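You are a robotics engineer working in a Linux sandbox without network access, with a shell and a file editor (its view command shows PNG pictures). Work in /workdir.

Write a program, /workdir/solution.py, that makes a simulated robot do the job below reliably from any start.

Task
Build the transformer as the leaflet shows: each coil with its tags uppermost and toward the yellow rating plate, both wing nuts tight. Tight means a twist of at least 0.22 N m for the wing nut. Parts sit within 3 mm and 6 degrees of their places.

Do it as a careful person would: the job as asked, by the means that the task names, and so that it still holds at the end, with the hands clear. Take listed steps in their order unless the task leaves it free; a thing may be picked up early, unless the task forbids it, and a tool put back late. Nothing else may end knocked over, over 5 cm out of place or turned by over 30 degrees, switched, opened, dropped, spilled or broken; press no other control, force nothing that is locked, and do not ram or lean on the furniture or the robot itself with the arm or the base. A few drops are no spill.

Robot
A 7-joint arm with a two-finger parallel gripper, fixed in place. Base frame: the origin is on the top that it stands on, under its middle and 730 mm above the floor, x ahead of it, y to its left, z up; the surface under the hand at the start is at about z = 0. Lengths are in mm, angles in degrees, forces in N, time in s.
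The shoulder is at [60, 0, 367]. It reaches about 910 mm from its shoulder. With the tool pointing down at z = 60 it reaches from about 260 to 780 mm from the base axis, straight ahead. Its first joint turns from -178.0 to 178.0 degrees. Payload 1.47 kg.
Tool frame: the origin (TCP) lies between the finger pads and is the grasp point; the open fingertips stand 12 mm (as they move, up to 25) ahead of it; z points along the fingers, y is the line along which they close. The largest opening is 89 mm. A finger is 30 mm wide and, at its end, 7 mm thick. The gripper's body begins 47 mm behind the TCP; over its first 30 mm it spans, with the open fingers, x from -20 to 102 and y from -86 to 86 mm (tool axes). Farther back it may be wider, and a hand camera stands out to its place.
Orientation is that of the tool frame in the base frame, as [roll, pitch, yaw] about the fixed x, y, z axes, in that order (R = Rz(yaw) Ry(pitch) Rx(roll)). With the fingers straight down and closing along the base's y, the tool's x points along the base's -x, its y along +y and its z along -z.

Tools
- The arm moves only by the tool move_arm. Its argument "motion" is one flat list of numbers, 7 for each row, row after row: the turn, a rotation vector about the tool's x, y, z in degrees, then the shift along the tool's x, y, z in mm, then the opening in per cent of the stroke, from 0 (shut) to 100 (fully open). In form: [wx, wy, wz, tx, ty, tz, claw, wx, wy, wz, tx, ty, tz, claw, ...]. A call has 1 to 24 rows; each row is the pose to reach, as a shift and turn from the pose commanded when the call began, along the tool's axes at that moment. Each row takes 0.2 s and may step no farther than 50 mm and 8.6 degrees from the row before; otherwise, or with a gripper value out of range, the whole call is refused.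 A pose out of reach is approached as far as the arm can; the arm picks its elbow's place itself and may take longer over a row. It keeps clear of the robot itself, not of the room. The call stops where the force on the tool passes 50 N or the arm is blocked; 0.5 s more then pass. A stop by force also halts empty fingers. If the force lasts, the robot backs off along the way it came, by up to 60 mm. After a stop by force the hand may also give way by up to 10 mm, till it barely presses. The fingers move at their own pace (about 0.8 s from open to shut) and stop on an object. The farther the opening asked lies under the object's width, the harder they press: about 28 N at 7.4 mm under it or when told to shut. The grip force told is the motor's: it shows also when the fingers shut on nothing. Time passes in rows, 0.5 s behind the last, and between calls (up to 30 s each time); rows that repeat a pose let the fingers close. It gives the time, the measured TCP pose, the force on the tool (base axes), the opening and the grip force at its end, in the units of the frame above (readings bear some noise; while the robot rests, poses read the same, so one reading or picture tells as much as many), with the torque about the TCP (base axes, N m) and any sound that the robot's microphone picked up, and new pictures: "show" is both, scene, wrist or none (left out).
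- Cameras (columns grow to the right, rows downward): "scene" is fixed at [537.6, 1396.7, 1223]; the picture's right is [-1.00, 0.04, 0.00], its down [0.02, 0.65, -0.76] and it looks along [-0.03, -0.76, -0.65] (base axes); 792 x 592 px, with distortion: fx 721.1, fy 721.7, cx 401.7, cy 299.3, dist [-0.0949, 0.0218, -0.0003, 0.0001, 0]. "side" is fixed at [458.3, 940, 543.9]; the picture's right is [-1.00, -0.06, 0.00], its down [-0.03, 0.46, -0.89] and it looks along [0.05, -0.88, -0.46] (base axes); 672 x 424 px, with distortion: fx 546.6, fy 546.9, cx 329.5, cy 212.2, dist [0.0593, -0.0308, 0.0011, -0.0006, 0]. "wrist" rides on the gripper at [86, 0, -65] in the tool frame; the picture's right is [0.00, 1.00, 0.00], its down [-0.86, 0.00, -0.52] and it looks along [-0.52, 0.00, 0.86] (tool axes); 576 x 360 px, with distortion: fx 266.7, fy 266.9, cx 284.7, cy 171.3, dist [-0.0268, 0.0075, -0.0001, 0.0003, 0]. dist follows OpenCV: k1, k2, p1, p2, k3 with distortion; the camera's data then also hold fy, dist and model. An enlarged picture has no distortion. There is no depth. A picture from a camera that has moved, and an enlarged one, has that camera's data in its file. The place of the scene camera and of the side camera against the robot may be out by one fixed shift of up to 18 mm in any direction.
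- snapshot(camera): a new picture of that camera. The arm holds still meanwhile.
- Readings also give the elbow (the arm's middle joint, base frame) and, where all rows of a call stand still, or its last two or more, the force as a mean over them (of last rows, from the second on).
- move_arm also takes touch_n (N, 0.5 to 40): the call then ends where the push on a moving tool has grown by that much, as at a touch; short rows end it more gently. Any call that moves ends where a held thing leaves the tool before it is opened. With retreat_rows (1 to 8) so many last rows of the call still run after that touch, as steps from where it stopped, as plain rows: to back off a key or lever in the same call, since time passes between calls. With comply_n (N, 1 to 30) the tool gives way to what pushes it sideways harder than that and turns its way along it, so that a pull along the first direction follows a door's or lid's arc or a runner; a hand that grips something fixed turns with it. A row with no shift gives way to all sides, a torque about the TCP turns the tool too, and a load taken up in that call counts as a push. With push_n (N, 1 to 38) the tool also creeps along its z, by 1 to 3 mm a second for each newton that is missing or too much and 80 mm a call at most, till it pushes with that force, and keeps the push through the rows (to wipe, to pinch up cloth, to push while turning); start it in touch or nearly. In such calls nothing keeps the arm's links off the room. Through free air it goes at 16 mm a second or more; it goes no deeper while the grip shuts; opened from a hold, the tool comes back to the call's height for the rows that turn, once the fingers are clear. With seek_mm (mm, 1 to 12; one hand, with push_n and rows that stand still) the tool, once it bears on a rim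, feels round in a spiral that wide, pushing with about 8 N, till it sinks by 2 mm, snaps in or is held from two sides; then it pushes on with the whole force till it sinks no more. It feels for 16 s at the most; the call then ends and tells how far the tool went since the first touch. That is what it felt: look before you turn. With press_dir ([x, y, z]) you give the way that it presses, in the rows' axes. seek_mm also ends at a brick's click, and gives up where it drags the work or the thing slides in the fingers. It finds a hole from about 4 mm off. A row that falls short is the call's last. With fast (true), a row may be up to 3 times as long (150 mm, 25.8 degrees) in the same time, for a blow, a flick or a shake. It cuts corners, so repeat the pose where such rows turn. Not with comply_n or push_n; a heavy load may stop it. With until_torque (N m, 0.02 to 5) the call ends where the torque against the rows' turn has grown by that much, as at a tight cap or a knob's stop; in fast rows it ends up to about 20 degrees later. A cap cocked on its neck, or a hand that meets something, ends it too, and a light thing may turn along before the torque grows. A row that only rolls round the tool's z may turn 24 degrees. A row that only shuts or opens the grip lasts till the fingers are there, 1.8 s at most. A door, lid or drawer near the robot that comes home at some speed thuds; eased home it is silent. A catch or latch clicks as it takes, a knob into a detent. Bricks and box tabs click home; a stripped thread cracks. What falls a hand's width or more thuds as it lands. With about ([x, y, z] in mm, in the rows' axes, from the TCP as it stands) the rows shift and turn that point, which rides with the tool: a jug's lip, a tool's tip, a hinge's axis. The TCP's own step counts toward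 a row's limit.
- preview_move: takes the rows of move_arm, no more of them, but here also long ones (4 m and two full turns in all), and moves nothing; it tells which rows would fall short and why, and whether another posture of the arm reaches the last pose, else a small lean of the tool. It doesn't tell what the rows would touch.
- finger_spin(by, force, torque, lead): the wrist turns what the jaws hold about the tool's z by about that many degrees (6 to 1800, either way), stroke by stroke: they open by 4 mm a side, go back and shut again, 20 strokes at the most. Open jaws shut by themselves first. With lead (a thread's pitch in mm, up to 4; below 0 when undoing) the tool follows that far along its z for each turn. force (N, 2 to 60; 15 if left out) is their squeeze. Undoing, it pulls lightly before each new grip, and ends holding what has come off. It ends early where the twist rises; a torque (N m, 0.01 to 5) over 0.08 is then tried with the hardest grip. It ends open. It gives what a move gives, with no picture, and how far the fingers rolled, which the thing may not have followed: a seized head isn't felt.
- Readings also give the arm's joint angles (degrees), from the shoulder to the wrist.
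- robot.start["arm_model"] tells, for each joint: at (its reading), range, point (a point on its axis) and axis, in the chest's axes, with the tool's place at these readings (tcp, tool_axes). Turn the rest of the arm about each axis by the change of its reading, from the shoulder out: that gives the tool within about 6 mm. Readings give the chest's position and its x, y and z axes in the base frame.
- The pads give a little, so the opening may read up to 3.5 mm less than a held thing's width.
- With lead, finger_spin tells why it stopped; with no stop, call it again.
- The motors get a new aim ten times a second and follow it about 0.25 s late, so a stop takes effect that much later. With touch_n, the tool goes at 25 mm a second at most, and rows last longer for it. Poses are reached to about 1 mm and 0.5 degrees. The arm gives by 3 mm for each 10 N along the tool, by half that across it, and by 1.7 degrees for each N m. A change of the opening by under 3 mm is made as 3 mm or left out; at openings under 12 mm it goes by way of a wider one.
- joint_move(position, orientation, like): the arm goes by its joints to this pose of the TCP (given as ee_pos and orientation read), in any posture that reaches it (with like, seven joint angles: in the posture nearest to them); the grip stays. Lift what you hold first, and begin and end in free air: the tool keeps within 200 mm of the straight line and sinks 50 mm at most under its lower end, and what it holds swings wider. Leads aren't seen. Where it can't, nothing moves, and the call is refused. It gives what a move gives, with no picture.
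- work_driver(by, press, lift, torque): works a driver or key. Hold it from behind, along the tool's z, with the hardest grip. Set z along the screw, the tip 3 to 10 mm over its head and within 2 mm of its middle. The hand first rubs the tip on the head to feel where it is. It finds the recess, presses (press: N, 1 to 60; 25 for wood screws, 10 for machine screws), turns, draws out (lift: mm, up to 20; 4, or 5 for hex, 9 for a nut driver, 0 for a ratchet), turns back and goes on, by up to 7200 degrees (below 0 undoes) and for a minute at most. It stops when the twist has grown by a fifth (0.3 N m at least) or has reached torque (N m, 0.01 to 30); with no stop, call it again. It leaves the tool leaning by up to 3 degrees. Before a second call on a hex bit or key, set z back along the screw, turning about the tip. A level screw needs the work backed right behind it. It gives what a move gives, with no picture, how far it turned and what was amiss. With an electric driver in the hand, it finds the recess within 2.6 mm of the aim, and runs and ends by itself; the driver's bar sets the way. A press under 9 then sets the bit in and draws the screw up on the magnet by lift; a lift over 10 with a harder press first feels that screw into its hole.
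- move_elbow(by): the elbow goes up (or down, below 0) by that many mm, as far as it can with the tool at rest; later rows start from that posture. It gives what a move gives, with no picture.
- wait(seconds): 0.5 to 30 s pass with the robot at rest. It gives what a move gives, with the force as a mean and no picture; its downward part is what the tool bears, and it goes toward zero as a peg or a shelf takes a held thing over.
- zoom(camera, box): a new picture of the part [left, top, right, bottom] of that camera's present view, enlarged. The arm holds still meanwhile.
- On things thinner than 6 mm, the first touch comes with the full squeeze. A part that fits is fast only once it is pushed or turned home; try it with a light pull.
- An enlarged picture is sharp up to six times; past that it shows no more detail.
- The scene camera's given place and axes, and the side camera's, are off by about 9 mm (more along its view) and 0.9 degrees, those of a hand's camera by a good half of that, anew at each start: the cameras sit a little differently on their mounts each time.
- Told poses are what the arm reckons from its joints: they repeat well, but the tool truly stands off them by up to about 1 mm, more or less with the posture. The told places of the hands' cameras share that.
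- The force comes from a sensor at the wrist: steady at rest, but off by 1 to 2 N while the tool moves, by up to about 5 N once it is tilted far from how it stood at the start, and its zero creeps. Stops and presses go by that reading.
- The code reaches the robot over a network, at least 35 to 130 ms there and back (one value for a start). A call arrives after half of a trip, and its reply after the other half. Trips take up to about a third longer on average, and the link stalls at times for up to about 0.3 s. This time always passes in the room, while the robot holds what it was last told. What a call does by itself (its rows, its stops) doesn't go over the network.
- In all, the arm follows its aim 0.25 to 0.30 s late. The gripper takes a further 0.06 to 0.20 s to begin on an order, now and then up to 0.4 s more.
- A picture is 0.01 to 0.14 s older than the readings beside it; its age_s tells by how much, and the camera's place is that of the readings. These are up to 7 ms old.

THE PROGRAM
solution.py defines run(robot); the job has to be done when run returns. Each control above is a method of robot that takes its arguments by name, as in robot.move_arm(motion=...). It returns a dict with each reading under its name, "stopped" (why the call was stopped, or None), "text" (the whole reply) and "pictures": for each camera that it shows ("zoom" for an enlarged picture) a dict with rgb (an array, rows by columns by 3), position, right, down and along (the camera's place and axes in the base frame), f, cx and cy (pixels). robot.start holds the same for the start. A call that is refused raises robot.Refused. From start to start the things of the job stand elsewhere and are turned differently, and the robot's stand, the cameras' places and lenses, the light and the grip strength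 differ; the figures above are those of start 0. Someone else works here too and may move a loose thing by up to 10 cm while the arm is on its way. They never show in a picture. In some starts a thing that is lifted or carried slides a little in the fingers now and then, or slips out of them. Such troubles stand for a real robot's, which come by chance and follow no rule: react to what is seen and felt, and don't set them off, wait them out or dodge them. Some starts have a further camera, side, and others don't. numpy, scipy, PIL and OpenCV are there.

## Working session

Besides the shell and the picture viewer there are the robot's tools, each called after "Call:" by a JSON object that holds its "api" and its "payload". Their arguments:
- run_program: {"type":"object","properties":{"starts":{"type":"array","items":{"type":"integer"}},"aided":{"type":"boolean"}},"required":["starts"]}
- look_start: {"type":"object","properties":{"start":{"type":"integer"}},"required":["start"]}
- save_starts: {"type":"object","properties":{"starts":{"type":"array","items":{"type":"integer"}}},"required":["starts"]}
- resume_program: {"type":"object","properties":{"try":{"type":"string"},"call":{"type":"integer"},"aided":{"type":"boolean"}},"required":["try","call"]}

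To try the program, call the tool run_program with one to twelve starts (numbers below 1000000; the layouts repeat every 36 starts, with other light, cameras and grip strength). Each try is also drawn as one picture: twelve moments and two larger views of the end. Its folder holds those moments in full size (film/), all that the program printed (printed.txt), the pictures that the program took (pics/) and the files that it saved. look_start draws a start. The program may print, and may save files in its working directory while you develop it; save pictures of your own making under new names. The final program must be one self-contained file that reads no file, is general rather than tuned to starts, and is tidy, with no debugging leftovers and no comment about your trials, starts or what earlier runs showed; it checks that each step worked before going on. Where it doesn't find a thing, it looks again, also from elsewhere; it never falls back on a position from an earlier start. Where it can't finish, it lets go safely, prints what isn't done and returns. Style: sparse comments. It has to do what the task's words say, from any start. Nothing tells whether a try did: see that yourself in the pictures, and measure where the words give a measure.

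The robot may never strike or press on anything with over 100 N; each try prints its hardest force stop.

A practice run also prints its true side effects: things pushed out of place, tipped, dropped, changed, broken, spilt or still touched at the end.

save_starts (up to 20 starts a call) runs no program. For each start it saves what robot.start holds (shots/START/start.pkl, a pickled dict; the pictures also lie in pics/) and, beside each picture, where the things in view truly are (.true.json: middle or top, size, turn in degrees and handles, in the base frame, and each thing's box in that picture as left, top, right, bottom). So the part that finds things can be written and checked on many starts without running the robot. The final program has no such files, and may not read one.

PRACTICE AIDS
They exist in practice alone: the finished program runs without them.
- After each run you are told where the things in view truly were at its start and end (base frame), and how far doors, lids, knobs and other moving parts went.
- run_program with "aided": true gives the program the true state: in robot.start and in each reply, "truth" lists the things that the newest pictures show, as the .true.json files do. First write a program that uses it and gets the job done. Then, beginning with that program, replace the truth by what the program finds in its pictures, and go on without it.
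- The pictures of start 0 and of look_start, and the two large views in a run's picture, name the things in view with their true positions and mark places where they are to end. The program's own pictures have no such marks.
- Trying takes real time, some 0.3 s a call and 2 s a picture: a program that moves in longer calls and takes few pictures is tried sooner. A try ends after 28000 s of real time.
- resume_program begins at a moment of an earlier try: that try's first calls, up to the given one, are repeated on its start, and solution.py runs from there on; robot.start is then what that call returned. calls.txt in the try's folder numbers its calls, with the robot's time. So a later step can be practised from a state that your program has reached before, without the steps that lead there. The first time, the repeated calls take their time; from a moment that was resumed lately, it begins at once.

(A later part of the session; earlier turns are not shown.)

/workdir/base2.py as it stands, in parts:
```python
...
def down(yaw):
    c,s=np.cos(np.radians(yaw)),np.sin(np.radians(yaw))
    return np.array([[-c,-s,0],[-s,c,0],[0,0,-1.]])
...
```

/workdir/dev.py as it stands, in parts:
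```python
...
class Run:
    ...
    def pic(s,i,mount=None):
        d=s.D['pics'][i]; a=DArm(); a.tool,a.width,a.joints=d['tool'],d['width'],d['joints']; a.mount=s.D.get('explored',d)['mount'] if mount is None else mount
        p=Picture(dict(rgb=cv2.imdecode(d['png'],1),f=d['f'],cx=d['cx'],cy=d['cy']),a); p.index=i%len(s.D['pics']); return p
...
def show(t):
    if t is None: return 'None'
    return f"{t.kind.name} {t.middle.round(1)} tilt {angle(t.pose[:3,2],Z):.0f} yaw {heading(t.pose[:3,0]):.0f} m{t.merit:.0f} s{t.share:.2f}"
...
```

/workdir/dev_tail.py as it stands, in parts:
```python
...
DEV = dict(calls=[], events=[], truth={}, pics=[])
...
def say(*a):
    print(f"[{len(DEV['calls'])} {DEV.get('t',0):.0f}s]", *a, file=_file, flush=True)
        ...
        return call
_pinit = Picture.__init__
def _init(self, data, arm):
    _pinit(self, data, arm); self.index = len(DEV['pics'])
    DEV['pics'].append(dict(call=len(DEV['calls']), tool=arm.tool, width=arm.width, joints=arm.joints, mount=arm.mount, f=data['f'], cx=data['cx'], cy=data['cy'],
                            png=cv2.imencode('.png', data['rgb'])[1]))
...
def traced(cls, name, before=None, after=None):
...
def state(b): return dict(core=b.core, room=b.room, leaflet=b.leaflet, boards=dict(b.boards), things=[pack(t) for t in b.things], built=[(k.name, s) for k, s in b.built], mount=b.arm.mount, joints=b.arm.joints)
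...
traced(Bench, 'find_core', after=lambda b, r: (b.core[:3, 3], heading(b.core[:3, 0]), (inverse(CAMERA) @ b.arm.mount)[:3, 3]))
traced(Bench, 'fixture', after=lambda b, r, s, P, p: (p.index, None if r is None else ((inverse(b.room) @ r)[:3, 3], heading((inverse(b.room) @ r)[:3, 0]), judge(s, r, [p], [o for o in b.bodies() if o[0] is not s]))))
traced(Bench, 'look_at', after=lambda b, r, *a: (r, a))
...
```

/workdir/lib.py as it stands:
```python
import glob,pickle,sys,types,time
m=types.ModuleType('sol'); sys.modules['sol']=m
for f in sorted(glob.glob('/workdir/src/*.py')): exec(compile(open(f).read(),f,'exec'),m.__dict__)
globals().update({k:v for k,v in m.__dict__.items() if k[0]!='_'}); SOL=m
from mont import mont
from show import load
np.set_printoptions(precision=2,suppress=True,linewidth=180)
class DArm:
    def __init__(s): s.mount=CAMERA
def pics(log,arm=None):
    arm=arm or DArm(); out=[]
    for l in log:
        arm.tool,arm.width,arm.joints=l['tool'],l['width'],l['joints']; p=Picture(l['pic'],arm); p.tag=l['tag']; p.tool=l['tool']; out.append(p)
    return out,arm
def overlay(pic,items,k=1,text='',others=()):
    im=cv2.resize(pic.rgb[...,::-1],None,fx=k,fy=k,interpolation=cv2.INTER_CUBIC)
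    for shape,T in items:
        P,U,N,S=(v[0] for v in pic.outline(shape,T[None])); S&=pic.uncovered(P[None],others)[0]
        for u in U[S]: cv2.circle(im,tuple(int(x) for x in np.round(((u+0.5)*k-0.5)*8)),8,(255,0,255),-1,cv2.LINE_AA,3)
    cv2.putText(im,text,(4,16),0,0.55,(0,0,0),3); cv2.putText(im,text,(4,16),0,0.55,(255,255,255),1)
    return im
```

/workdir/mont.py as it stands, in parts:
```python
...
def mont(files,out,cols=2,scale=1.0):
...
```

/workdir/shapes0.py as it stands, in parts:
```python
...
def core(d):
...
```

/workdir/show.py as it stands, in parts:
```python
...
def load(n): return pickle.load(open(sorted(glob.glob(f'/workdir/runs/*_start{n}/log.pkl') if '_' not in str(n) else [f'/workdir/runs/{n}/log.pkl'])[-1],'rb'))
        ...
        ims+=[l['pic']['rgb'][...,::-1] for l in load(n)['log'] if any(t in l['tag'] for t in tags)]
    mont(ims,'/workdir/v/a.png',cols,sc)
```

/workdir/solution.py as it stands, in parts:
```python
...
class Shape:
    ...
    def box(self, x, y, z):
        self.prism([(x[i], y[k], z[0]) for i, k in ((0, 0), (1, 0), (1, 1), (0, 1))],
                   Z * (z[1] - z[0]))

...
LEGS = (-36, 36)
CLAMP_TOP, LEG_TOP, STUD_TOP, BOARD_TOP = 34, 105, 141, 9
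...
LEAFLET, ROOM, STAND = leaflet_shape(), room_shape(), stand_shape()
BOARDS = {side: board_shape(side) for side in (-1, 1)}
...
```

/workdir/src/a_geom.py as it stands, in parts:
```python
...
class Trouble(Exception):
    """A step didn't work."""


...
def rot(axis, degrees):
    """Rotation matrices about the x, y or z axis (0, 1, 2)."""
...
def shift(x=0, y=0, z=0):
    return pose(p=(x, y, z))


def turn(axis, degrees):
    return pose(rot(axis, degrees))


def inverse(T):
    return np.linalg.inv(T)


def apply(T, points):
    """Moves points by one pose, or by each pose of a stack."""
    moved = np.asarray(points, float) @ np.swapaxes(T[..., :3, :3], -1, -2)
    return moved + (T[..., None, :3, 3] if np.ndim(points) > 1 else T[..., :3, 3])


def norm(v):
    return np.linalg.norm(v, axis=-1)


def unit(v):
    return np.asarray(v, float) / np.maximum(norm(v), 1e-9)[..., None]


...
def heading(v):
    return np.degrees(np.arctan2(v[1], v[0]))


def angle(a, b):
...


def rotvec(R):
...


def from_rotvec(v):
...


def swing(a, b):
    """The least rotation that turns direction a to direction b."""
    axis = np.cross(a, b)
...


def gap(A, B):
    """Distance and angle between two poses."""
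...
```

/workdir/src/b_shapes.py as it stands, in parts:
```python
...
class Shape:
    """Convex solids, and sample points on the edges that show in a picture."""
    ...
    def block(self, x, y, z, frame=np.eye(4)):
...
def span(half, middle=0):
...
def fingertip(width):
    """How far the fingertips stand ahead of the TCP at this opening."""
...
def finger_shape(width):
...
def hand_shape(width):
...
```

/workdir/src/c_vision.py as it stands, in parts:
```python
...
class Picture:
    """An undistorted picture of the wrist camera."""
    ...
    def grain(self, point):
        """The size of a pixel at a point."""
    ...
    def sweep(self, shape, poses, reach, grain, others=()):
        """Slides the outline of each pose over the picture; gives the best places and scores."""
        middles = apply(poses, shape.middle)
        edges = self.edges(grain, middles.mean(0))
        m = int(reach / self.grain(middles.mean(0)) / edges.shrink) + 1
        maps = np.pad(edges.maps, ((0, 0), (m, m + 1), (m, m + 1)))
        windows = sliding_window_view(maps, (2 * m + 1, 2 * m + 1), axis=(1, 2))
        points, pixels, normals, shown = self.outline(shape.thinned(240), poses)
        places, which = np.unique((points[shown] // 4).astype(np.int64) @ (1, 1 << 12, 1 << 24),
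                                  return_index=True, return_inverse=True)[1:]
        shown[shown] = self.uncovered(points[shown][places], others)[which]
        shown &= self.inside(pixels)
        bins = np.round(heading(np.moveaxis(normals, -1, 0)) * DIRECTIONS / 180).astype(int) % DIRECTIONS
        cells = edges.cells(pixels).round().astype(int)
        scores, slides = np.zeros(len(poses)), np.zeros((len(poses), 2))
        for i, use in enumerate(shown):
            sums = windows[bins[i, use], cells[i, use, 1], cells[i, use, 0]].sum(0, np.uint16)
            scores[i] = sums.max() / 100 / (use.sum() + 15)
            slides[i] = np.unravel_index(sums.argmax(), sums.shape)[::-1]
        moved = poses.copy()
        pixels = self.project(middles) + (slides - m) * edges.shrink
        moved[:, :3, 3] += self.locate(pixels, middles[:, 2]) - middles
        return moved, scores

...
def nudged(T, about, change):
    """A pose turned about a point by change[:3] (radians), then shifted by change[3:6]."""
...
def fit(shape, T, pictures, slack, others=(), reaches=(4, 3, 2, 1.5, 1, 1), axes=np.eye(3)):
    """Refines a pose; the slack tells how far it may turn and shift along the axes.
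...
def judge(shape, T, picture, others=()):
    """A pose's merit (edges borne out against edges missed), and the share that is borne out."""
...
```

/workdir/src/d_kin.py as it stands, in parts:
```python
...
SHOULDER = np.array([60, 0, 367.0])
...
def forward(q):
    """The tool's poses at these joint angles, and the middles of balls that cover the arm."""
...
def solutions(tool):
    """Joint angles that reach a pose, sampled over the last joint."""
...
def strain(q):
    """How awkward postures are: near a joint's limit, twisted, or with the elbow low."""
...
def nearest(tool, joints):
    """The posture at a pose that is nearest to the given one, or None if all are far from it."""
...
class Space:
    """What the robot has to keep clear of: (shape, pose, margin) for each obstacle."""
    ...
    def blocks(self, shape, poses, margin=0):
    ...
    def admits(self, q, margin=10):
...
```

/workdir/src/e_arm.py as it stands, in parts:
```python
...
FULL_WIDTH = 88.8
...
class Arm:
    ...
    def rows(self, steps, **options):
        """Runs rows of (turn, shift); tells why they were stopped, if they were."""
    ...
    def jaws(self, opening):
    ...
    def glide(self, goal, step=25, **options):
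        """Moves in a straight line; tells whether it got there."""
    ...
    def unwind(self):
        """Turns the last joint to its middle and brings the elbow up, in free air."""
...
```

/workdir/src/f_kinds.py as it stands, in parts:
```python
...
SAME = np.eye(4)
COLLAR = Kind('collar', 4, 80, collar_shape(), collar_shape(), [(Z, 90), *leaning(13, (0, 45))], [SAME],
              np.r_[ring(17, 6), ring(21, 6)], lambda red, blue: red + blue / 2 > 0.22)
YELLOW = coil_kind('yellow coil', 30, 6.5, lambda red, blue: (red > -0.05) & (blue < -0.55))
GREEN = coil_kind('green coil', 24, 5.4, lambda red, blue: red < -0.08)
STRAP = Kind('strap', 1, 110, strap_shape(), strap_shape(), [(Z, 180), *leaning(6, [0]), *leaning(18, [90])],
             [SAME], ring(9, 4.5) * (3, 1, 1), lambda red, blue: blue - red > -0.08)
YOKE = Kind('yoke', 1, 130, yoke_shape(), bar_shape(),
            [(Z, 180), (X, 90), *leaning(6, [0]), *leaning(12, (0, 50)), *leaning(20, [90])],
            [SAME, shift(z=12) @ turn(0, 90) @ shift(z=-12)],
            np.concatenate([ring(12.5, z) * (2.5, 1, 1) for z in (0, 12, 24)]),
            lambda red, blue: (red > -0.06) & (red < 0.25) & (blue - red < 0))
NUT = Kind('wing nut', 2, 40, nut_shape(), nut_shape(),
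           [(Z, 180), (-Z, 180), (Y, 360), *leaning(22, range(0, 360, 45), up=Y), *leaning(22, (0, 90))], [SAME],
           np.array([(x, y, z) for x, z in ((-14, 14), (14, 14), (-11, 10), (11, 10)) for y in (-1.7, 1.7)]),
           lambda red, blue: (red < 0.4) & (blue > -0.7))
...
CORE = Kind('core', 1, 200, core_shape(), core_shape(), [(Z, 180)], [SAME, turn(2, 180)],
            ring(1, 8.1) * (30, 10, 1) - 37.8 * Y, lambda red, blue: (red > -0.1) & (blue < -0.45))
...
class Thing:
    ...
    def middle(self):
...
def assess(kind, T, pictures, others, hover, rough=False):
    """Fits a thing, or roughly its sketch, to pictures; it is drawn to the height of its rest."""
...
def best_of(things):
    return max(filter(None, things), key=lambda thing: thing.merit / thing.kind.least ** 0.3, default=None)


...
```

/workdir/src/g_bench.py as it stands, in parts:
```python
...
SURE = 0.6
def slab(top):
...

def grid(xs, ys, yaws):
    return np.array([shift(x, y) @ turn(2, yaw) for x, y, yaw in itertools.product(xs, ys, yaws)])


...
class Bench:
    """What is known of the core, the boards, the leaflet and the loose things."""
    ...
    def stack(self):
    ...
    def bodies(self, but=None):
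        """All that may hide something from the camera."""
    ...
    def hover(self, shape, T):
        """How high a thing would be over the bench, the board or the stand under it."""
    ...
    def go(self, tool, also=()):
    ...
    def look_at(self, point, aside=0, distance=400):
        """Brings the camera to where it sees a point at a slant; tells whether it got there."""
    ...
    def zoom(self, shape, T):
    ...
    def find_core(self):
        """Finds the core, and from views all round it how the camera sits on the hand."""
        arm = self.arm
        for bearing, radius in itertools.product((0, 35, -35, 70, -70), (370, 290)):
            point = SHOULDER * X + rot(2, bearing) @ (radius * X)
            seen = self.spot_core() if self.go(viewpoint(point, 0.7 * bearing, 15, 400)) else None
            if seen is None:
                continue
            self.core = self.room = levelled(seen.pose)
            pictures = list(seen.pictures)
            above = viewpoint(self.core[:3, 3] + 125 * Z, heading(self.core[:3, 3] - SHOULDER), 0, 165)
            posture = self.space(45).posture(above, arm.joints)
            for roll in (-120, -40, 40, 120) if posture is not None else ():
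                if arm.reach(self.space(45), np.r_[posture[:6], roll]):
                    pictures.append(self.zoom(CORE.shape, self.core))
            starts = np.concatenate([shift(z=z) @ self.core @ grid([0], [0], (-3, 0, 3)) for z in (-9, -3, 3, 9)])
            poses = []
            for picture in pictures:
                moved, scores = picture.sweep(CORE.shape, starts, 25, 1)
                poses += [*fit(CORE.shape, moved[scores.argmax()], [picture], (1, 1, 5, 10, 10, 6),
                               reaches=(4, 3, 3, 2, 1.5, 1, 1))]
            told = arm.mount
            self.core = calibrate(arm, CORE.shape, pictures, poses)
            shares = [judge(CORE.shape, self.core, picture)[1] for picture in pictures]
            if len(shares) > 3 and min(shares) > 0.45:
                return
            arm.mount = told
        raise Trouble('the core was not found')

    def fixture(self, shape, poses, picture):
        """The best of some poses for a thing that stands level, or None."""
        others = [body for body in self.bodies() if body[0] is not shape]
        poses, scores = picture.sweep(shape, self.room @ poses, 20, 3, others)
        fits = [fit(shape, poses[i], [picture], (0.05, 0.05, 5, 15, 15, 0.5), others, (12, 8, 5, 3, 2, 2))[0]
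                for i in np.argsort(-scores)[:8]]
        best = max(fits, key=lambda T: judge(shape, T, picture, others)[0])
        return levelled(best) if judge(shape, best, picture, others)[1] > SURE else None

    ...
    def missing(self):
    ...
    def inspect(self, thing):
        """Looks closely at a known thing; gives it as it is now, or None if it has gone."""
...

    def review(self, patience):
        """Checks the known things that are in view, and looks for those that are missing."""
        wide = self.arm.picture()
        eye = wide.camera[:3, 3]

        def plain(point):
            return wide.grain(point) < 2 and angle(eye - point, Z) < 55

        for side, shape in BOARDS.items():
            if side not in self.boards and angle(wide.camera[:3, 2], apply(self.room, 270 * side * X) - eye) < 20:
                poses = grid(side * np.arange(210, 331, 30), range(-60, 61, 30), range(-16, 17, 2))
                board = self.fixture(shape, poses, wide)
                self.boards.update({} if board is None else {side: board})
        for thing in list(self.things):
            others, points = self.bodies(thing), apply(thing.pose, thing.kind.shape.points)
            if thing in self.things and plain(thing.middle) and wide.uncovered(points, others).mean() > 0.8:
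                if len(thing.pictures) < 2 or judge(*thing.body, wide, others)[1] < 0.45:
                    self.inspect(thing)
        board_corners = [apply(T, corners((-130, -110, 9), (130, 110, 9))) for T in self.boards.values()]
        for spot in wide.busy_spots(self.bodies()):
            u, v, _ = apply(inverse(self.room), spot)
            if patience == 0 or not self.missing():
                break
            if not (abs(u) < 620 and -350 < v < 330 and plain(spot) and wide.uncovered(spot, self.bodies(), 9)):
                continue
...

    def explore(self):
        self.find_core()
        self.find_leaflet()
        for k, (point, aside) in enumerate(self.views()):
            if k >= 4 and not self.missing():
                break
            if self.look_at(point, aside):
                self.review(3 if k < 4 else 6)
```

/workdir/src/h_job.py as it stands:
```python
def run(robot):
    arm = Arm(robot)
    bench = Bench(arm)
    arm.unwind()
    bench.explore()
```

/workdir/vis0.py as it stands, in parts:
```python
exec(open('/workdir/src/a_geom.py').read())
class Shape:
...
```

```bash
cd /workdir && python - <<'E'
p='src/f_kinds.py'; s=open(p).read()
s=s.replace('''    return max(filter(None, things), key=lambda thing: thing.merit / thing.kind.least ** 0.3, default=None)
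''','''    def rank(thing):
        level = np.abs(thing.pose[2, :3]).max() > 0.999
        return thing.merit * (1.08 if level else 1) / thing.kind.least ** 0.3
    return max(filter(None, things), key=rank, default=None)
''')
open(p,'w').write(s)
p='src/g_bench.py'; s=open(p).read()
s=s.replace('''    def explore(self):''','''    def search(self, kind, near):
        """Looks for a kind of thing, first about the point where one was last."""
        self.arm.jaws(FULL_WIDTH)
        views = [(near * (1, 1, 0), aside) for aside in (-35, 35)] + self.views()
        for patience, (point, aside) in itertools.product((4, 20), views):
            if kind not in self.missing():
                return
            if self.look_at(point, aside if patience < 5 else aside / 2 + 20, 380 if patience < 5 else 320):
                self.review(patience)

    def explore(self):''')
s=s.replace('''    def fixture(self''','''    def follow_core(self, held=()):
        """Measures where the core stands now; tells whether it was seen."""
        others = [*held, *self.stack(), *(thing.body for thing in self.things)]
        picture = self.zoom(CORE.shape, self.core)
        T = fit(CORE.shape, self.core, [picture], (0.15, 0.15, 3, 4, 4, 0.5), others, (5, 4, 3, 2, 1.5, 1, 1))[0]
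        if judge(CORE.shape, T, picture, others)[1] < 0.5:
            return False
        self.core = T
        return True

    def fixture(self''')
open(p,'w').write(s)
E
cat > src/h_plan.py <<'E'
# ---------------------------------------------------------------- planning

LIFT = 55
OVER_CORE = STUD_TOP + 12
REGRIP = 100


@dataclass(eq=False)
class Pinch:
    """Two sides to hold a thing by, and how deep and how far aside their middle may lie on the pads."""
    axis: np.ndarray
    height: float
    width: float
    depths: tuple
    least_depth: float
    slides: tuple = (0, -9, 9)
    rolls: tuple = tuple(range(0, 360, 15))
    flat: bool = True
    cost: float = 0

    def held(self, tool, T):
        """A thing's pose in the tool's frame once the fingers have closed on it."""
        T = inverse(tool) @ T
        centre, normal = apply(T, self.height * Z), T[:3, :3] @ self.axis
        R = swing(normal, np.sign(normal[1]) * Y) if self.flat else np.eye(3)
        return pose(R, centre * (1, 0, 1)) @ shift(*-centre) @ T


@dataclass(eq=False)
class Handling:
    """How a kind is held, which of its poses are the same, and its rests with the regrips they cost."""
    pinches: list
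    same: list
    rests: list


def symmetries(step, height=None):
    flips = [SAME] if height is None else [SAME, shift(z=height) @ turn(0, 180)]
    return [turn(2, yaw) @ flip for yaw in range(0, 360, step) for flip in flips]


def coil_handling(height):
    half = height / 2
    return Handling([Pinch(X, half, 50, (half - 2, half - 7, 0), -8), Pinch(Z, half, height, (15, 5), -10, cost=5)],
                    [SAME], [(Z, 0), (-Y, 1), (-Z, 2), (X, 2), (-X, 2)])


WINGS = Pinch(Y, 15, 3.4, (4,), 3, (0,), (180,))
HANDLING = {
    COLLAR: Handling([Pinch(axis, 3, 47.6, (6, 4, 1.8), -1) for axis in (X, Y)],
                     symmetries(90, 6), [(Z, 0), (-Z, 0)]),
    YELLOW: coil_handling(30),
    GREEN: coil_handling(24),
    YOKE: Handling([Pinch(Y, 12, 25, (9, 5, 1), -4), Pinch(Z, 12, 24, (9, 5, 1), -4)],
                   symmetries(180, 24), [(Z, 0), (-Z, 0), (X, 1), (-X, 1), (Y, 2), (-Y, 2)]),
    STRAP: Handling([Pinch(Y, 2.25, 30, (6, 4, 1.3), -0.5)], symmetries(180, 4.5), [(Z, 0), (-Z, 0)]),
    NUT: Handling([WINGS, Pinch(X, 18, 38, (6.5, 5, 3.5, 2), 1, (0, -5, 5, -9, 9), flat=False),
                   Pinch(Z, 10.5, 21, (6.5, 4, 2), 1, (0,), cost=20)],
                  symmetries(30), [(Z, 0), (Y, 1), (-Y, 1)])}


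@dataclass(eq=False)
class Seat:
    """Where a part belongs, in the frame of the core."""
    kind: Kind
    x: float
    z: float

    @property
    def pose(self):
        return shift(self.x, 0, self.z)

    @property
    def rim(self):
        """The height at which the part meets the leg or the stud."""
        return LEG_TOP if self.z < LEG_TOP else STUD_TOP

    @property
    def slack(self):
        """How high over its seat the part may be let go to slide down."""
        return LEG_TOP - 10 - self.z if self.z < LEG_TOP else 3


SEATS = [*(Seat(kind, x, z) for kind, z in ((COLLAR, 34), (YELLOW, 40), (COLLAR, 70), (GREEN, 76)) for x in LEGS),
         Seat(YOKE, 0, LEG_TOP), Seat(STRAP, 0, 129), *(Seat(NUT, x, 133.5) for x in LEGS)]


@dataclass(eq=False)
class Grip:
    cost: float
    pinch: Pinch
    tool: np.ndarray
    opening: float = 0

    def raised(self, height):
        """The tool's pose on its way in, which runs along the pads."""
        up = Z - self.tool[:3, 1] * self.tool[2, 1]
        return shift(*height * up / up[2]) @ self.tool


def lean(tools):
    return np.degrees(np.arccos(np.clip(-tools[..., 2, 2], -1, 1)))


def squared(thing):
    """A thing's pose, with a tilt taken out that is too small to be true."""
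    up = thing.pose[2, :3]
    axis = np.round(up / np.abs(up).max() * 0.51)
    if angle(up, axis) > (7 if thing.kind is NUT and axis[2] else 3):
        return thing.pose
    return nudged(thing.pose, thing.middle, np.r_[np.radians(rotvec(swing(thing.pose[:3, :3] @ axis, Z))), 0, 0, 0])


def all_grips(kind, T, present):
    """All ways to close the fingers on a thing, the plainest first."""
    grips = []
    for pinch in HANDLING[kind].pinches:
        normal, centre = T[:3, :3] @ pinch.axis, apply(T, pinch.height * Z)
        slope = 90 - angle(normal, Z)
        roll, side, depth, slide = np.array(list(
            itertools.product(pinch.rolls, (0, 180), pinch.depths, pinch.slides))).T
        offsets = pose(rot(2, 0 * side), np.c_[-slide, 0 * slide, depth - fingertip(pinch.width)])
        square = T @ pose(swing(Y, pinch.axis), pinch.height * Z) @ turn(1, roll) @ turn(2, side) @ offsets
        for skew in {0, -round(slope), -12, 12, -24, 24}:
            if abs(slope + skew) > 40 or abs(skew) > 30:
                continue
            tools = nudged(square, centre, np.r_[np.radians(skew) * unit(np.cross(normal, Z)), 0, 0, 0])
            costs = (pinch.cost + 0.4 * lean(tools) + abs(skew) * (1 if pinch.flat else 0.2) + 0.8 * np.abs(slide)
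                     + 15 * (max(pinch.depths) - depth) / (max(pinch.depths) - pinch.least_depth)
                     + norm(tools[:, :3, 0] - present[:3, 0]) * 2)
            deep = depth - pinch.width / 2 * np.sin(np.radians(abs(skew))) >= pinch.least_depth
            good = (lean(tools) < 70) & (deep | (not pinch.flat and skew == -round(slope)))
            grips += [Grip(cost, pinch, tool) for cost, tool in zip(costs[good], tools[good])]
    return sorted(grips, key=lambda grip: grip.cost)


def clear(space, width, tools):
    """Whether there is room for the hand to hold a thing of this width, and to let go."""
    return not (space.blocks(hand_shape(round(width + 7)), tools) or space.blocks(finger_shape(round(width)), tools))


def placement(bench, space, seat, held, width):
    """The best way to put a held part on: cost, its pose on the core, and how far it has to slide."""
    if seat.kind is NUT and (width > 8 or angle(held[:3, 2], -Z) > 3 or norm(held[:2, 3]) > 1):
        return None
    found = []
    for same in HANDLING[seat.kind].same:
        tool = bench.core @ seat.pose @ same @ inverse(held)
        if lean(tool) > 50:
            continue
        top, slide = OVER_CORE - seat.z, None
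        for rise in np.r_[np.arange(top, seat.slack, -8), np.arange(seat.slack, 0, -3), 0]:
            if not clear(space, width, shift(z=rise) @ tool):
                break
            slide = rise
        if slide is not None and slide <= seat.slack:
            posture = space.posture(shift(z=top) @ tool, bench.arm.joints, [shift(z=slide) @ tool])
            if posture is not None:
                wrist = 0.2 * abs(posture[6] + 120) if seat.kind is NUT else 0.02 * abs(posture[6])
                cost = 0.3 * lean(tool) + 0.2 * slide + 0.02 * strain(posture[None])[0] + wrist
                found.append((cost, seat.pose @ same, slide))
    return min(found, key=lambda way: way[0], default=None)


def set_downs(kind, held, width):
    """The ways to stand a held thing on the bench, best first: cost, and its pose over the origin."""
    wrist, found = -held[2, :3], []
    for (up, regrips), tipped in itertools.product(HANDLING[kind].rests, (0, 10, 20) if kind is NUT else (0,)):
        up = from_rotvec(tipped * unit(np.cross(up, wrist))) @ up
        if angle(up, wrist) < 70:
            T = pose(swing(up, Z), -swing(up, Z) @ kind.shape.middle)
            T[2, 3] += 0.5 - apply(T, kind.shape.vertices)[:, 2].min()
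            if clear(BARE_BENCH, width, T @ inverse(held)):
                found.append((REGRIP * (1 + regrips) + 0.3 * angle(up, wrist) + tipped, T))
    return sorted(found, key=lambda way: way[0])


def free_place(bench, kind, held, width):
    """A pose for a held thing on the open bench, where the arm reaches it from all sides."""
    space, room = bench.space(), Shape()
    room.block(span(65), span(65), (2, 80))
    spots = [T[:3, 3] for T in bench.room @ grid(range(-480, 481, 40), (-150, -190, -230), [0])
             if not space.blocks(room, T)]
    spots.sort(key=lambda spot: abs(norm((spot - SHOULDER)[:2]) - 440) + 0.1 * norm(spot - bench.arm.tool[:3, 3]))
    for (_, T), spot in itertools.product(set_downs(kind, held, width), spots[:6]):
        found = []
        for place in grid([spot[0]], [spot[1]], range(0, 360, 30)) @ T:
            tool = place @ inverse(held)
            posture = space.posture(shift(z=LIFT) @ tool, bench.arm.joints, [tool])
            if posture is not None and clear(space, width, tool):
                found.append((strain(posture[None])[0] + 0.2 * abs(posture[6]), place))
        if found:
            return min(found, key=lambda way: way[0])[1]
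    return None


def best_grip(bench, thing, seat):
    """The grip that gets a thing to its seat most simply, or with no seat, out of the way."""
    kind, T = thing.kind, squared(thing)
    error = bench.hover(kind.shape, T)
    error *= abs(error) < 3
    T = shift(z=-error) @ T
    space, itself = bench.space(but=thing), Space([(kind.shape, T, 1)])
    outlooks, best = {}, None
    for grip in all_grips(kind, T, bench.arm.tool):
        if best is not None and grip.cost >= best.cost:
            break
        width, held = grip.pinch.width, grip.pinch.held(grip.tool, T)
        key = (width, *np.round(held * (10, 10, 10, 1)).ravel())
        if best is not None and grip.cost + outlooks.get(key, 0) >= best.cost:
            continue
        if space.blocks(finger_shape(round(width)), grip.tool):
            continue
        way = np.array([grip.raised(height) for height in (0, 8, 20, 35, LIFT)])
        extent = 2 * np.abs(apply(inverse(grip.tool) @ T, kind.shape.vertices)[:, 1]).max()
        openings = [opening for opening in (round(extent) + 14, round(extent) + 7) if opening < FULL_WIDTH
                    and not space.blocks(hand_shape(opening), way) and not itself.blocks(hand_shape(opening), way)]
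        if not openings or space.posture(way[-1], bench.arm.joints, [grip.tool]) is None:
            continue
        if key not in outlooks:
            ways = [seat and placement(bench, space, seat, held, width), *set_downs(kind, held, width)]
            outlooks[key] = min((way[0] for way in ways if way), default=np.inf)
        cost = grip.cost + outlooks[key] + (8 if openings[0] < extent + 10 else 0)
        if cost < (np.inf if best is None else best.cost):
            best = Grip(cost, grip.pinch, shift(z=error) @ grip.tool, openings[0])
    return best


E
sed -i 's/^def grid(xs, ys, yaws):/BARE_BENCH = Space([(slab(0), SAME, 0.7)])\n\n\ndef grid(xs, ys, yaws):/' src/g_bench.py
rm src/h_job.py
cat > src/i_job.py <<'E'
# ---------------------------------------------------------------- the job

TIGHT = 0.32


def roll_rows(degrees, step, lead=0):
    """Rows that turn about the tool's axis and follow a thread with this lead."""
    n = int(np.ceil(abs(degrees) / step))
    return np.outer(np.arange(1, n + 1) / n, (0, 0, degrees, 0, 0, lead * degrees / 360))


class Job:
    def __init__(self, robot):
        self.arm = Arm(robot)
        self.bench = Bench(self.arm)
        self.kind = self.pinch = None
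        self.last_place = self.arm.tool[:3, 3]

    @property
    def held(self):
        return self.arm.load[1]

    def holding(self):
        if self.arm.load is not None and self.arm.width < self.pinch.width * 0.6 - 0.5:
            self.arm.load, self.last_place = None, self.arm.tool[:3, 3]
        return self.arm.load is not None

    def rise(self, height=LIFT):
        return self.arm.glide(shift(z=height) @ self.arm.tool, 12)

    def lower(self, goal, touch=6, step=5):
        """Goes down to a pose unless something is in the way; gives how far it fell short."""
        self.arm.glide(goal, step, touch_n=touch)
        return self.arm.tool[2, 3] - goal[2, 3]

    def choose(self, seat):
        """The next thing to take for a seat, and its grip; it may be one that is in the way."""
        bench = self.bench
        if not any(thing.kind is seat.kind for thing in bench.things):
            bench.search(seat.kind, self.last_place)
        wanted = [thing for thing in bench.things if thing.kind is seat.kind]
        if not wanted:
            raise GiveUp(f'no {seat.kind.name} was found')
        beside = [thing for thing in bench.things if thing not in wanted
                  and any(norm(thing.middle - other.middle) < 110 for other in wanted)]
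        for things, goal in ((wanted, seat), (beside, None)):
            plans = [(thing, goal, best_grip(bench, thing, goal)) for thing in things]
            plans = [plan for plan in plans if plan[2] is not None]
            if plans:
                return min(plans, key=lambda plan: plan[2].cost if goal else
                           min(norm(plan[0].middle - other.middle) for other in wanted))
        bench.things = [thing for thing in bench.things if thing not in wanted]
        self.last_place = wanted[0].middle
        raise Trouble(f'no way to take the {seat.kind.name}')

    def approach(self, thing, seat, grip):
        """Comes over a thing and looks again, till thing and grip agree."""
        arm, bench = self.arm, self.bench
        for _ in range(4):
            self.last_place = thing.middle
            if not bench.go(grip.raised(LIFT), [grip.tool]):
                bench.inspect(thing) if arm.tool[2, 3] < 0 else bench.things.remove(thing)
                raise Trouble('no way to the part')
            arm.jaws(grip.opening)
            seen = bench.inspect(thing)
            if seen is None or seen.kind is not thing.kind:
                raise Trouble('the part is not where it was')
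            bench.review(0, seen.middle, 130)
            if seen not in bench.things:
                raise Trouble('the part is not where it was')
            thing, grip = seen, best_grip(bench, seen, seat)
            if grip is None:
                raise Trouble('no room for the fingers')
            distance, turned = gap(arm.tool, grip.raised(LIFT))
            if distance < 15 and turned < 18 and nearest(grip.tool, arm.joints) is not None:
                if abs(grip.opening - arm.opening) > 2:
                    arm.jaws(grip.opening)
                arm.glide(grip.raised(LIFT))
                return thing, grip
        raise Trouble('the part looks different each time')

    def take(self, thing, grip):
        arm, bench, kind = self.arm, self.bench, thing.kind
        if self.lower(grip.tool) > 3:
            arm.glide(grip.raised(LIFT))
            bench.review(6, thing.middle, 130)
            raise Trouble('something is in the way of the fingers')
        views = [*thing.pictures[-1:], bench.zoom(*thing.body)]
        seen = assess(kind, thing.pose, views, bench.bodies(thing), bench.hover)
        off = apply(seen.pose, grip.pinch.height * Z) - apply(thing.pose, grip.pinch.height * Z)
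        if norm(off) > 4 or judge(*seen.body, views[-1], bench.bodies(thing))[1] < 0.4:
            thing.pictures = []
            arm.glide(grip.raised(LIFT))
            raise Trouble('the part has moved')
        for _ in range(3):
            miss = (grip.tool[:3, 3] + off - arm.tool[:3, 3]) * (1, 1, 0)
            if abs(miss @ arm.tool[:3, 0]) < (0.4 if kind is NUT else 2) and norm(miss) < 2:
                break
            arm.glide(shift(*0.7 * miss) @ arm.tool)
        held = grip.pinch.held(arm.tool, squared(seen))
        arm.jaws(0)
        thing.pictures = []
        if not -4.5 < arm.width - grip.pinch.width < 5 or arm.width < 2:
            arm.jaws(grip.opening)
            arm.glide(grip.raised(LIFT))
            raise Trouble('the fingers did not close on the part')
        bench.things.remove(thing)
        self.kind, self.pinch, arm.load = kind, grip.pinch, (kind.shape, held)
        self.rise()
        self.measure_hold()

    def measure_hold(self):
        """Finds how the part lies between the fingers now."""
        arm, shape = self.arm, self.kind.shape
        if not self.holding():
            raise Trouble('the part slipped out')
        picture, centre = self.bench.zoom(shape, arm.tool @ self.held), apply(self.held, self.pinch.height * Z)
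        loose = 2 if self.pinch.flat else 10
        slack = (1.5, 0.3, 1.5) if self.kind is NUT else (4, 0.5, 4)
        found = []
        for tilt, x, z in itertools.product((0, -14, 14), (0, -5, 5), (0, 5, -5, 10)):
            T = arm.tool @ nudged(self.held, centre, np.r_[0, np.radians(tilt), 0, x, 0, z])
            T = fit(shape, T, [picture], (loose, 8, loose, *slack), (), (3, 3, 2, 1.5, 1, 0.7), arm.tool[:3, :3])[0]
            found.append((*judge(shape, T, picture), T))
            if found[0][1] > SURE:
                break
        _, share, T = max(found, key=lambda way: way[0])
        if share > 0.45:
            arm.load = (shape, inverse(arm.tool) @ T)
        return share > 0.45

    def carry(self, tool, also):
        if not self.bench.go(tool, [also]):
            self.arm.jaws(0)
            raise Trouble('no way with the part' if self.holding() else 'the part slipped out')

    def let_go(self):
        self.arm.jaws(self.pinch.width + 7)
        self.arm.load = None

    def set_down(self):
        """Stands the held thing on the open bench."""
        arm, bench, kind = self.arm, self.bench, self.kind
        for _ in range(3):
            held, place = self.held, free_place(bench, kind, self.held, self.pinch.width)
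            if place is None:
                break
            self.carry(shift(z=LIFT) @ place @ inverse(held), place @ inverse(held))
            self.measure_hold()
            distance, turned = gap(held, self.held)
            if distance > 2.5 or turned > 5:
                continue
            goal = place @ inverse(self.held)
            arm.glide(shift(z=15) @ goal, 12)
            self.lower(goal, 3, 1.5)
            T = arm.tool @ self.held
            self.let_go()
            self.rise()
            self.last_place = T[:3, 3]
            bench.things.append(Thing(kind, T))
            bench.inspect(bench.things[-1])
            return
        raise Trouble('no place to put the part down')

    def aim(self, seat, part, height):
        """Measures part and core, and gives the tool's pose with the part at this height."""
        arm, bench = self.arm, self.bench
        if not self.measure_hold():
            raise Trouble('the part is not seen between the fingers')
        if not bench.follow_core([(self.kind.shape, arm.tool @ self.held)]):
            raise Trouble('the core is not where it was')
        return bench.core @ shift(z=height - seat.z) @ part @ inverse(self.held)

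    def put_on(self, seat):
        """Threads the held part on the core; tells whether its hold allows that."""
        arm, bench = self.arm, self.bench
        for _ in range(6):
            way = placement(bench, bench.space(), seat, self.held, self.pinch.width)
            if way is None:
                return False
            _, part, slide = way
            seated = bench.core @ part @ inverse(self.held)
            over = shift(z=OVER_CORE - seat.z) @ seated
            if max(gap(arm.tool, over)) > 10:
                self.carry(over, shift(z=slide) @ seated)
            held, goal = self.held, self.aim(seat, part, OVER_CORE)
            if max(gap(held, self.held)) > 2 or max(gap(arm.tool, goal)) > 6:
                continue
            arm.glide(goal)
            if seat.rim < STUD_TOP and self.lower(shift(z=seat.rim + 4 - OVER_CORE) @ goal) > 3:
                arm.glide(goal)
                continue
            goal = self.aim(seat, part, seat.rim + 3)
            for share in (1, 0.6, 0.6):
                miss = goal[:3, 3] - arm.tool[:3, 3]
                if norm(miss[:2]) > 0.5 or norm(miss) > 2 or gap(arm.tool, goal)[1] > 0.7:
                    arm.glide(shift(*(share - 1) * miss) @ goal)
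            if self.start_nut() if seat.kind is NUT else self.slide_on(seat, slide):
                return True
            self.rise(OVER_CORE - (arm.tool @ self.held)[2, 3])
        return False

    def slide_on(self, seat, slide):
        arm = self.arm
        start, height = arm.tool, apply(arm.tool @ self.held, seat.kind.shape.vertices)[:, 2].min()
        if self.lower(shift(z=seat.rim - 5 - height) @ start, 12, 1) > 2:
            return False
        short = self.lower(shift(z=seat.z + slide + 0.5 - height) @ start, 12, 4)
        return self.holding() and slide + short < seat.slack + 4

    def start_nut(self):
        """Sets the nut on the stud and turns it till its thread holds against a light pull."""
        arm = self.arm
        rest = arm.force
        self.lower(shift(z=-7) @ arm.tool, 3, 0.5)
        turning = min(140 - arm.joints[6], 270)
        arm.rows(np.zeros((3, 6)), push_n=5)
        arm.rows(roll_rows(turning, 15), push_n=5, until_torque=0.2)
        arm.rows(np.outer((1, 2, 3, 4, 5, 5, 5), (0, 0, 0, 0, 0, -0.7)))
        caught = (arm.force - rest)[2] < -2.5
        if caught:
            self.relax(rest)
        return caught and self.holding()

    def relax(self, rest):
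        """Gives way to the force on the tool."""
        give = self.arm.tool[:3, :3].T @ (self.arm.force - rest) * (0.12, 0.12, 0.28)
        self.arm.rows([np.r_[0, 0, 0, give]] * 3)

    def tighten(self):
        """Runs the nut down, half a turn at a time, and tightens it."""
        arm = self.arm
        arm.load = None
        for _ in range(18):
            arm.jaws(49)
            arm.rows(roll_rows(-180, 22.5))
            rest, slack = arm.force, arm.moment[2]
            arm.jaws(0)
            if not 2 < arm.width < 7:
                raise Trouble('the fingers missed the wings')
            stopped = arm.rows(roll_rows(180, 15, 1), until_torque=0.1)
            for _ in range(12 if stopped else 0):
                arm.rows(np.zeros((2, 6)))
                if arm.moment[2] - slack > TIGHT:
                    arm.rows(roll_rows(-2, 2))
                    return
                arm.rows(roll_rows(2, 1, 1))
            self.relax(rest)
        raise Trouble('the nut does not get tight')

    def check_seated(self, seat):
        bench = self.bench
        others = bench.bodies()
        starts = [bench.core @ seat.pose @ turn(2, yaw) for yaw in (range(0, 180, 15) if seat.kind is NUT else [0])]
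        picture = bench.zoom(seat.kind.shape, starts[0])
        fits = [fit(seat.kind.shape, T, [picture], (3, 3, 8, 1, 1, 2), others)[0] for T in starts]
        T = max(fits, key=lambda T: judge(seat.kind.shape, T, picture, others)[0])
        self.seen = (inverse(bench.core @ seat.pose) @ T, judge(seat.kind.shape, T, picture, others))
        bench.built.append((seat.kind, inverse(bench.core) @ T if seat.kind is NUT else seat.pose))

    def install(self, seat):
        for _ in range(10):
            try:
                thing, goal, grip = self.choose(seat)
                self.take(*self.approach(thing, goal, grip))
                if goal is None or not self.put_on(seat):
                    self.set_down()
                    continue
                if seat.kind is NUT:
                    self.tighten()
                self.let_go()
                self.rise(OVER_CORE + 20 - self.arm.tool[2, 3] + fingertip(self.arm.width))
                self.check_seated(seat)
                return
            except Trouble:
                self.recover()
        raise GiveUp(f'the {seat.kind.name} would not go on')

    def recover(self):
        if self.holding():
            self.set_down()


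def run(robot):
    job = Job(robot)
    job.arm.unwind()
    job.bench.explore()
    for seat in SEATS:
        job.install(seat)
E
python - <<'E'
p='/workdir/src/a_geom.py'; s=open(p).read()
s=s.replace('''    """A step didn't work."""
''','''    """A step didn't work, and may be tried again."""


class GiveUp(Exception):
    """The job can't be finished."""
'''); open(p,'w').write(s)
p='/workdir/src/g_bench.py'; s=open(p).read()
s=s.replace("raise Trouble('the core was not found')","raise GiveUp('the core was not found')")
s=s.replace("def review(self, patience):","def review(self, patience, about=np.zeros(3), within=np.inf):")
s=s.replace("return wide.grain(point) < 2 and angle(eye - point, Z) < 55","return wide.grain(point) < 2 and angle(eye - point, Z) < 55 and norm(point - about) < within")
s=s.replace("if len(thing.pictures) < 2 or judge(*thing.body, wide, others)[1] < 0.45:","unsure = len(thing.pictures) < 2 and within == np.inf\n                if unsure or judge(*thing.body, wide, others)[1] < 0.3:")
open(p,'w').write(s)
p='/workdir/dev_tail.py'; s=open(p).read()
s=s.replace("judge(s, r, [p], [","judge(s, r, p, [")
s=s.replace("#MORE",'''def G(g): return None if g is None else f"cost {g.cost:.0f} axis {g.pinch.axis} lean {lean(g.tool):.0f} tcp {g.tool[:3,3]} open {g.opening}"
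def H(j): return None if j.arm.load is None else f"held {j.held[:3,3]} rot {rotvec(j.held[:3,:3] @ np.round(j.held[:3,:3]).T) if abs(np.linalg.det(np.round(j.held[:3,:3]))-1)<.1 else j.held[2,:3]} w {j.arm.width}"
def _st(j, *a): DEV['events'].append(('state', state(j.bench), len(DEV['calls']))); return ''
traced(Job, 'install', before=lambda j, s: f"======== {s.kind.name} {s.x} {s.z}" + _st(j))
traced(Job, 'choose', after=lambda j, r, s: f"{show(r[0])} {G(r[2])}")
traced(Job, 'approach', after=lambda j, r, *a: G(r[1]))
traced(Job, 'take', after=lambda j, r, *a: H(j))
_mh = Job.measure_hold
def mh(j):
    before = j.held if j.arm.load is not None else None
    r = _mh(j); p = LAST[0]
    DEV['events'].append(('held', dict(kind=j.kind.name, before=before, after=j.held), p.index))
    say('hold', r, H(j), 'moved', np.array(gap(before, j.held)), f's{judge(j.kind.shape, j.arm.tool @ j.held, p)[1]:.2f} p{p.index}'); return r
Job.measure_hold = mh
_fc = Bench.follow_core
def fc(b, held=()):
    before = b.core; r = _fc(b, held); p = LAST[0]; DEV['events'].append(('core', b.core, p.index))
    say('core', r, b.core[:3, 3], f"{heading(b.core[:3,0]):.1f} d {b.core[:3,3]-before[:3,3]} s{judge(CORE.shape, b.core, p, [*held, *b.stack()])[1]:.2f} p{p.index}"); return r
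Bench.follow_core = fc
traced(Job, 'lower', after=lambda j, r, *a: f"short {r:.1f} z {j.arm.tool[2,3]:.1f} F {j.arm.force}")
traced(Job, 'slide_on', before=lambda j, s, slide: f"slide {slide} lean {lean(j.arm.tool):.0f} off {(inverse(j.bench.core) @ j.arm.tool @ j.held)[:3,3] - (s.x,0,0)}", after=lambda j, r, *a: r)
traced(Job, 'start_nut', before=lambda j: f"off {(inverse(j.bench.core) @ j.arm.tool @ j.held)[:3,3]} J7 {j.arm.joints[6]}", after=lambda j, r: (r, j.arm.tool[:3, 3], j.arm.force))
traced(Job, 'relax', before=lambda j, rest: f"z {j.arm.tool[:3,3]} F {j.arm.force - rest} M {j.arm.moment[2]} J7 {j.arm.joints[6]} w {j.arm.width}")
traced(Job, 'tighten', after=lambda j, r: (j.arm.tool[:3, 3], [c[2]['moment'][2] for c in DEV['calls'][-8:]]))
traced(Job, 'put_on', after=lambda j, r, s: r)
traced(Job, 'set_down', after=lambda j, r: j.last_place)
traced(Job, 'check_seated', after=lambda j, r, s: f"{j.seen[0][:3,3]} {rotvec(j.seen[0][:3,:3])} m{j.seen[1][0]:.0f} s{j.seen[1][1]:.2f} p{LAST[0].index}")
traced(Bench, 'search', before=lambda b, k, near: (k.name, near))
#MORE''')
s=s.replace("_pinit = Picture.__init__","LAST = [None]\n_pinit = Picture.__init__").replace("self.index = len(DEV['pics'])","self.index = len(DEV['pics']); LAST[0] = self")
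open(p,'w').write(s)
E
cat > /tmp/t11.py <<'E'
import sys; sys.path.insert(0,'/workdir')
from dev import *
for tag in sys.argv[1:]:
  r=Run(tag); b=r.bench(pictures=False); b.arm.tool=forward(b.arm.joints)[0]
  for seat in SEATS:
    t0=time.time(); plans=[(t,best_grip(b,t,seat)) for t in b.things if t.kind is seat.kind]; plans=[p for p in plans if p[1]]
    if not plans: print(tag,seat.kind.name,'NO PLAN'); b.built.append((seat.kind,seat.pose)); continue
    t,g=min(plans,key=lambda p:p[1].cost); b.things.remove(t); held=g.pinch.held(g.tool,squared(t)); pl=placement(b,b.space(),seat,held,g.pinch.width)
    if pl: info=f'slide {pl[2]} lean {lean(pl[1]@inverse(held)):.0f}'
    else:
        P=free_place(b,t.kind,held,g.pinch.width); info=f'stage up {P[2,:3]} lean {lean(P@inverse(held)):.0f}' if P is not None else 'NO PLACE'
    print(f'{seat.kind.name[:6]} r{norm((t.middle-SHOULDER)[:2]):.0f} tilt {angle(t.pose[:3,2],Z):.0f} cost {g.cost:.0f} ax {g.pinch.axis.argmax()} lean {lean(g.tool):.0f} at {apply(held,g.pinch.height*Z)} open {g.opening} | {info} | {time.time()-t0:.1f}s')
    b.built.append((seat.kind,seat.pose))
E
python /tmp/t11.py 012_start0 012_start31
```

```text
collar r183 tilt 1 cost 11 ax 0 lean 0 at [-0.    0.   16.91] open 62 | slide 43 lean 0 | 15.4s
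collar r219 tilt 1 cost 11 ax 0 lean 0 at [ 0.    0.   16.91] open 62 | slide 43 lean 0 | 10.9s
yellow r337 tilt 1 cost 13 ax 0 lean 0 at [-0.    0.    9.56] open 64 | slide 46 lean 0 | 2.9s
yellow r739 tilt 8 cost 38 ax 0 lean 11 at [-0.    0.   22.56] open 70 | slide 19 lean 15 | 3.1s
collar r513 tilt 1 cost 4 ax 0 lean 0 at [-0.   -0.   16.91] open 62 | slide 7 lean 0 | 1.6s
collar r587 tilt 1 cost 4 ax 0 lean 0 at [ 0.    0.   16.91] open 62 | slide 7 lean 0 | 0.9s
green  r279 tilt 1 cost 5 ax 0 lean 0 at [-0.    0.   12.56] open 64 | slide 10 lean 0 | 0.3s
green  r586 tilt 2 cost 5 ax 0 lean 0 at [-0.    0.   12.56] open 64 | slide 10 lean 0 | 0.2s
yoke r693 tilt 111 cost 258 ax 2 lean 31 at [ 9.    0.   19.87] open 43 | stage up [-1.  0.  0.] lean 60 | 1.7s
strap r262 tilt 0 cost 3 ax 1 lean 0 at [-0.   -0.   18.63] open 44 | slide 0 lean 0 | 0.2s
wing n r297 tilt 1 cost 2 ax 1 lean 0 at [ 0.   -0.   20.48] open 29 | slide 0.0 lean 0 | 2.4s
wing n r786 tilt 91 cost 238 ax 0 lean 30 at [-9.   -0.   20.53] open 52 | stage up [0. 1. 0.] lean 30 | 1.3s
collar r175 tilt 1 cost 10 ax 0 lean 0 at [-0.   -0.   16.91] open 62 | slide 43 lean 0 | 7.2s
collar r523 tilt 1 cost 11 ax 0 lean 0 at [-0.    0.   16.91] open 62 | slide 43 lean 0 | 6.5s
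yellow r591 tilt 0 cost 14 ax 0 lean 0 at [-0.    0.    9.56] open 64 | slide 46 lean 0 | 2.3s
yellow r323 tilt 16 cost 23 ax 0 lean 16 at [ 0.    0.   14.56] open 64 | slide 40 lean 0 | 1.6s
collar r447 tilt 1 cost 3 ax 0 lean 0 at [ 0.    0.   16.91] open 62 | slide 7 lean 0 | 0.9s
012_start31 collar NO PLAN
green  r580 tilt 1 cost 4 ax 0 lean 0 at [ 0.    0.   12.56] open 64 | slide 10 lean 0 | 0.2s
green  r335 tilt 0 cost 6 ax 0 lean 0 at [-0.    0.   12.56] open 64 | slide 10 lean 0 | 0.2s
yoke r699 tilt 90 cost 310 ax 2 lean 0 at [ 0.    0.   23.87] open 38 | stage up [0. 1. 0.] lean 0 | 1.2s
strap r244 tilt 0 cost 2 ax 1 lean 0 at [ 0.    0.   18.63] open 44 | slide 0 lean 0 | 0.2s
012_start31 wing nut NO PLAN
012_start31 wing nut NO PLAN
```

```bash
cd /workdir && cat > /tmp/t12.py <<'E'
import sys; sys.path.insert(0,'/workdir')
from dev import *
from collections import Counter
def why(b,thing,verbose=6):
    kind,T=thing.kind,squared(thing); e=b.hover(kind.shape,T); T=shift(z=-e*(abs(e)<3))@T
    space,itself=b.space(but=thing),Space([(kind.shape,T,1)]); C=Counter()
    parts={'table':Space([(slab(0),SAME,.7)]),'stand':Space([(STAND,SAME,6)]),'boards':Space([(BOARDS[s],B,.7) for s,B in b.boards.items()]),'things':Space([(*t.body,2) for t in b.things if t is not thing]+[(CORE.shape,b.core,1.5),(LEAFLET,b.leaflet,8)]),'itself':itself}
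    for g in all_grips(kind,T,b.arm.tool):
        way=np.array([g.raised(h) for h in (0,8,20,35,LIFT)]); ext=2*np.abs(apply(inverse(g.tool)@T,kind.shape.vertices)[:,1]).max()
        bad=[n for n,s in parts.items() if s.blocks(hand_shape(round(ext)+7),way) or n!='itself' and s.blocks(finger_shape(round(g.pinch.width)),g.tool)]
        if not bad:
            q=solutions(g.tool); bad=['ik'] if not len(q) else ['arm'] if not space.admits(q).any() else ['also'] if space.posture(way[-1],b.arm.joints,[g.tool]) is None else ['ok']
        C[(g.pinch.axis.argmax(),*bad)]+=1
    print(show(thing),f'hover {e:.1f}',C.most_common(12))
if __name__=='__main__':
  r=Run('012_start31'); b=r.bench(pictures=False); b.arm.tool=forward(b.arm.joints)[0]
  for t in b.things:
    if t.kind is NUT or t.kind is COLLAR and t.middle[0]<200: why(b,t)
E
python /tmp/t12.py | sed 's/np.int64//g'; python - <<'E'
import sys; sys.path.insert(0,'/workdir')
from dev import *
r=Run('012_start31'); b=r.bench(); p=r.pic(91); print(len(r.D['pics']))
s=Shape(6); s.box(span(138), (-125, 220), (60, 102)); s.box(span(110), span(110), (0, 60))
ims=[overlay(r.pic(i),[(s,SAME)],1.2) for i in (65,91)]
mont(ims,'/workdir/v/a.png',2)
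E
```

```text
wing nut [453.5 303.   10.4] tilt 91 yaw 21 m65 s0.69 hover 2.9 [(((0), 'table', 'boards', 'things'), 540), (((0), 'table', 'boards'), 438), (((2), 'table', 'boards'), 136), (((0), 'boards'), 99), (((2), 'table', 'boards', 'things'), 68), (((2), 'boards'), 12), (((0), 'boards', 'things'), 3)]
collar [174.2 -94.9  20.2] tilt 0 yaw 45 m121 s0.74 hover 1.2 [(((0), 'stand', 'boards'), 144), (((1), 'stand', 'boards'), 135), (((0), 'table', 'stand', 'boards'), 107), (((1), 'table', 'stand', 'boards', 'things'), 80), (((0), 'stand'), 71), (((1), 'stand'), 67), (((1), 'table', 'stand', 'boards'), 32), (((0), 'table', 'boards'), 28), (((1), 'table', 'boards', 'things'), 21), (((0), 'boards'), 15), (((1), 'table', 'boards'), 15), (((1), 'boards'), 13)]
wing nut [  94.2 -143.7   17.7] tilt 2 yaw 46 m83 s0.79 hover -1.8 [(((0), 'stand'), 395), (((0), 'stand', 'boards', 'itself'), 60), (((0), 'stand', 'boards'), 51), (((0), 'stand', 'itself'), 50), (((0), 'table', 'stand', 'boards', 'things', 'itself'), 38), (((0), 'table', 'stand', 'boards', 'itself'), 34), (((0), 'table', 'stand', 'boards', 'things'), 29), (((0), 'stand', 'boards', 'things'), 16), (((0), 'table', 'stand'), 15), (((0), 'table', 'stand', 'boards'), 14), (((0), 'stand', 'boards', 'things', 'itself'), 10), (((1), 'stand', 'boards'), 8)]
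98
```

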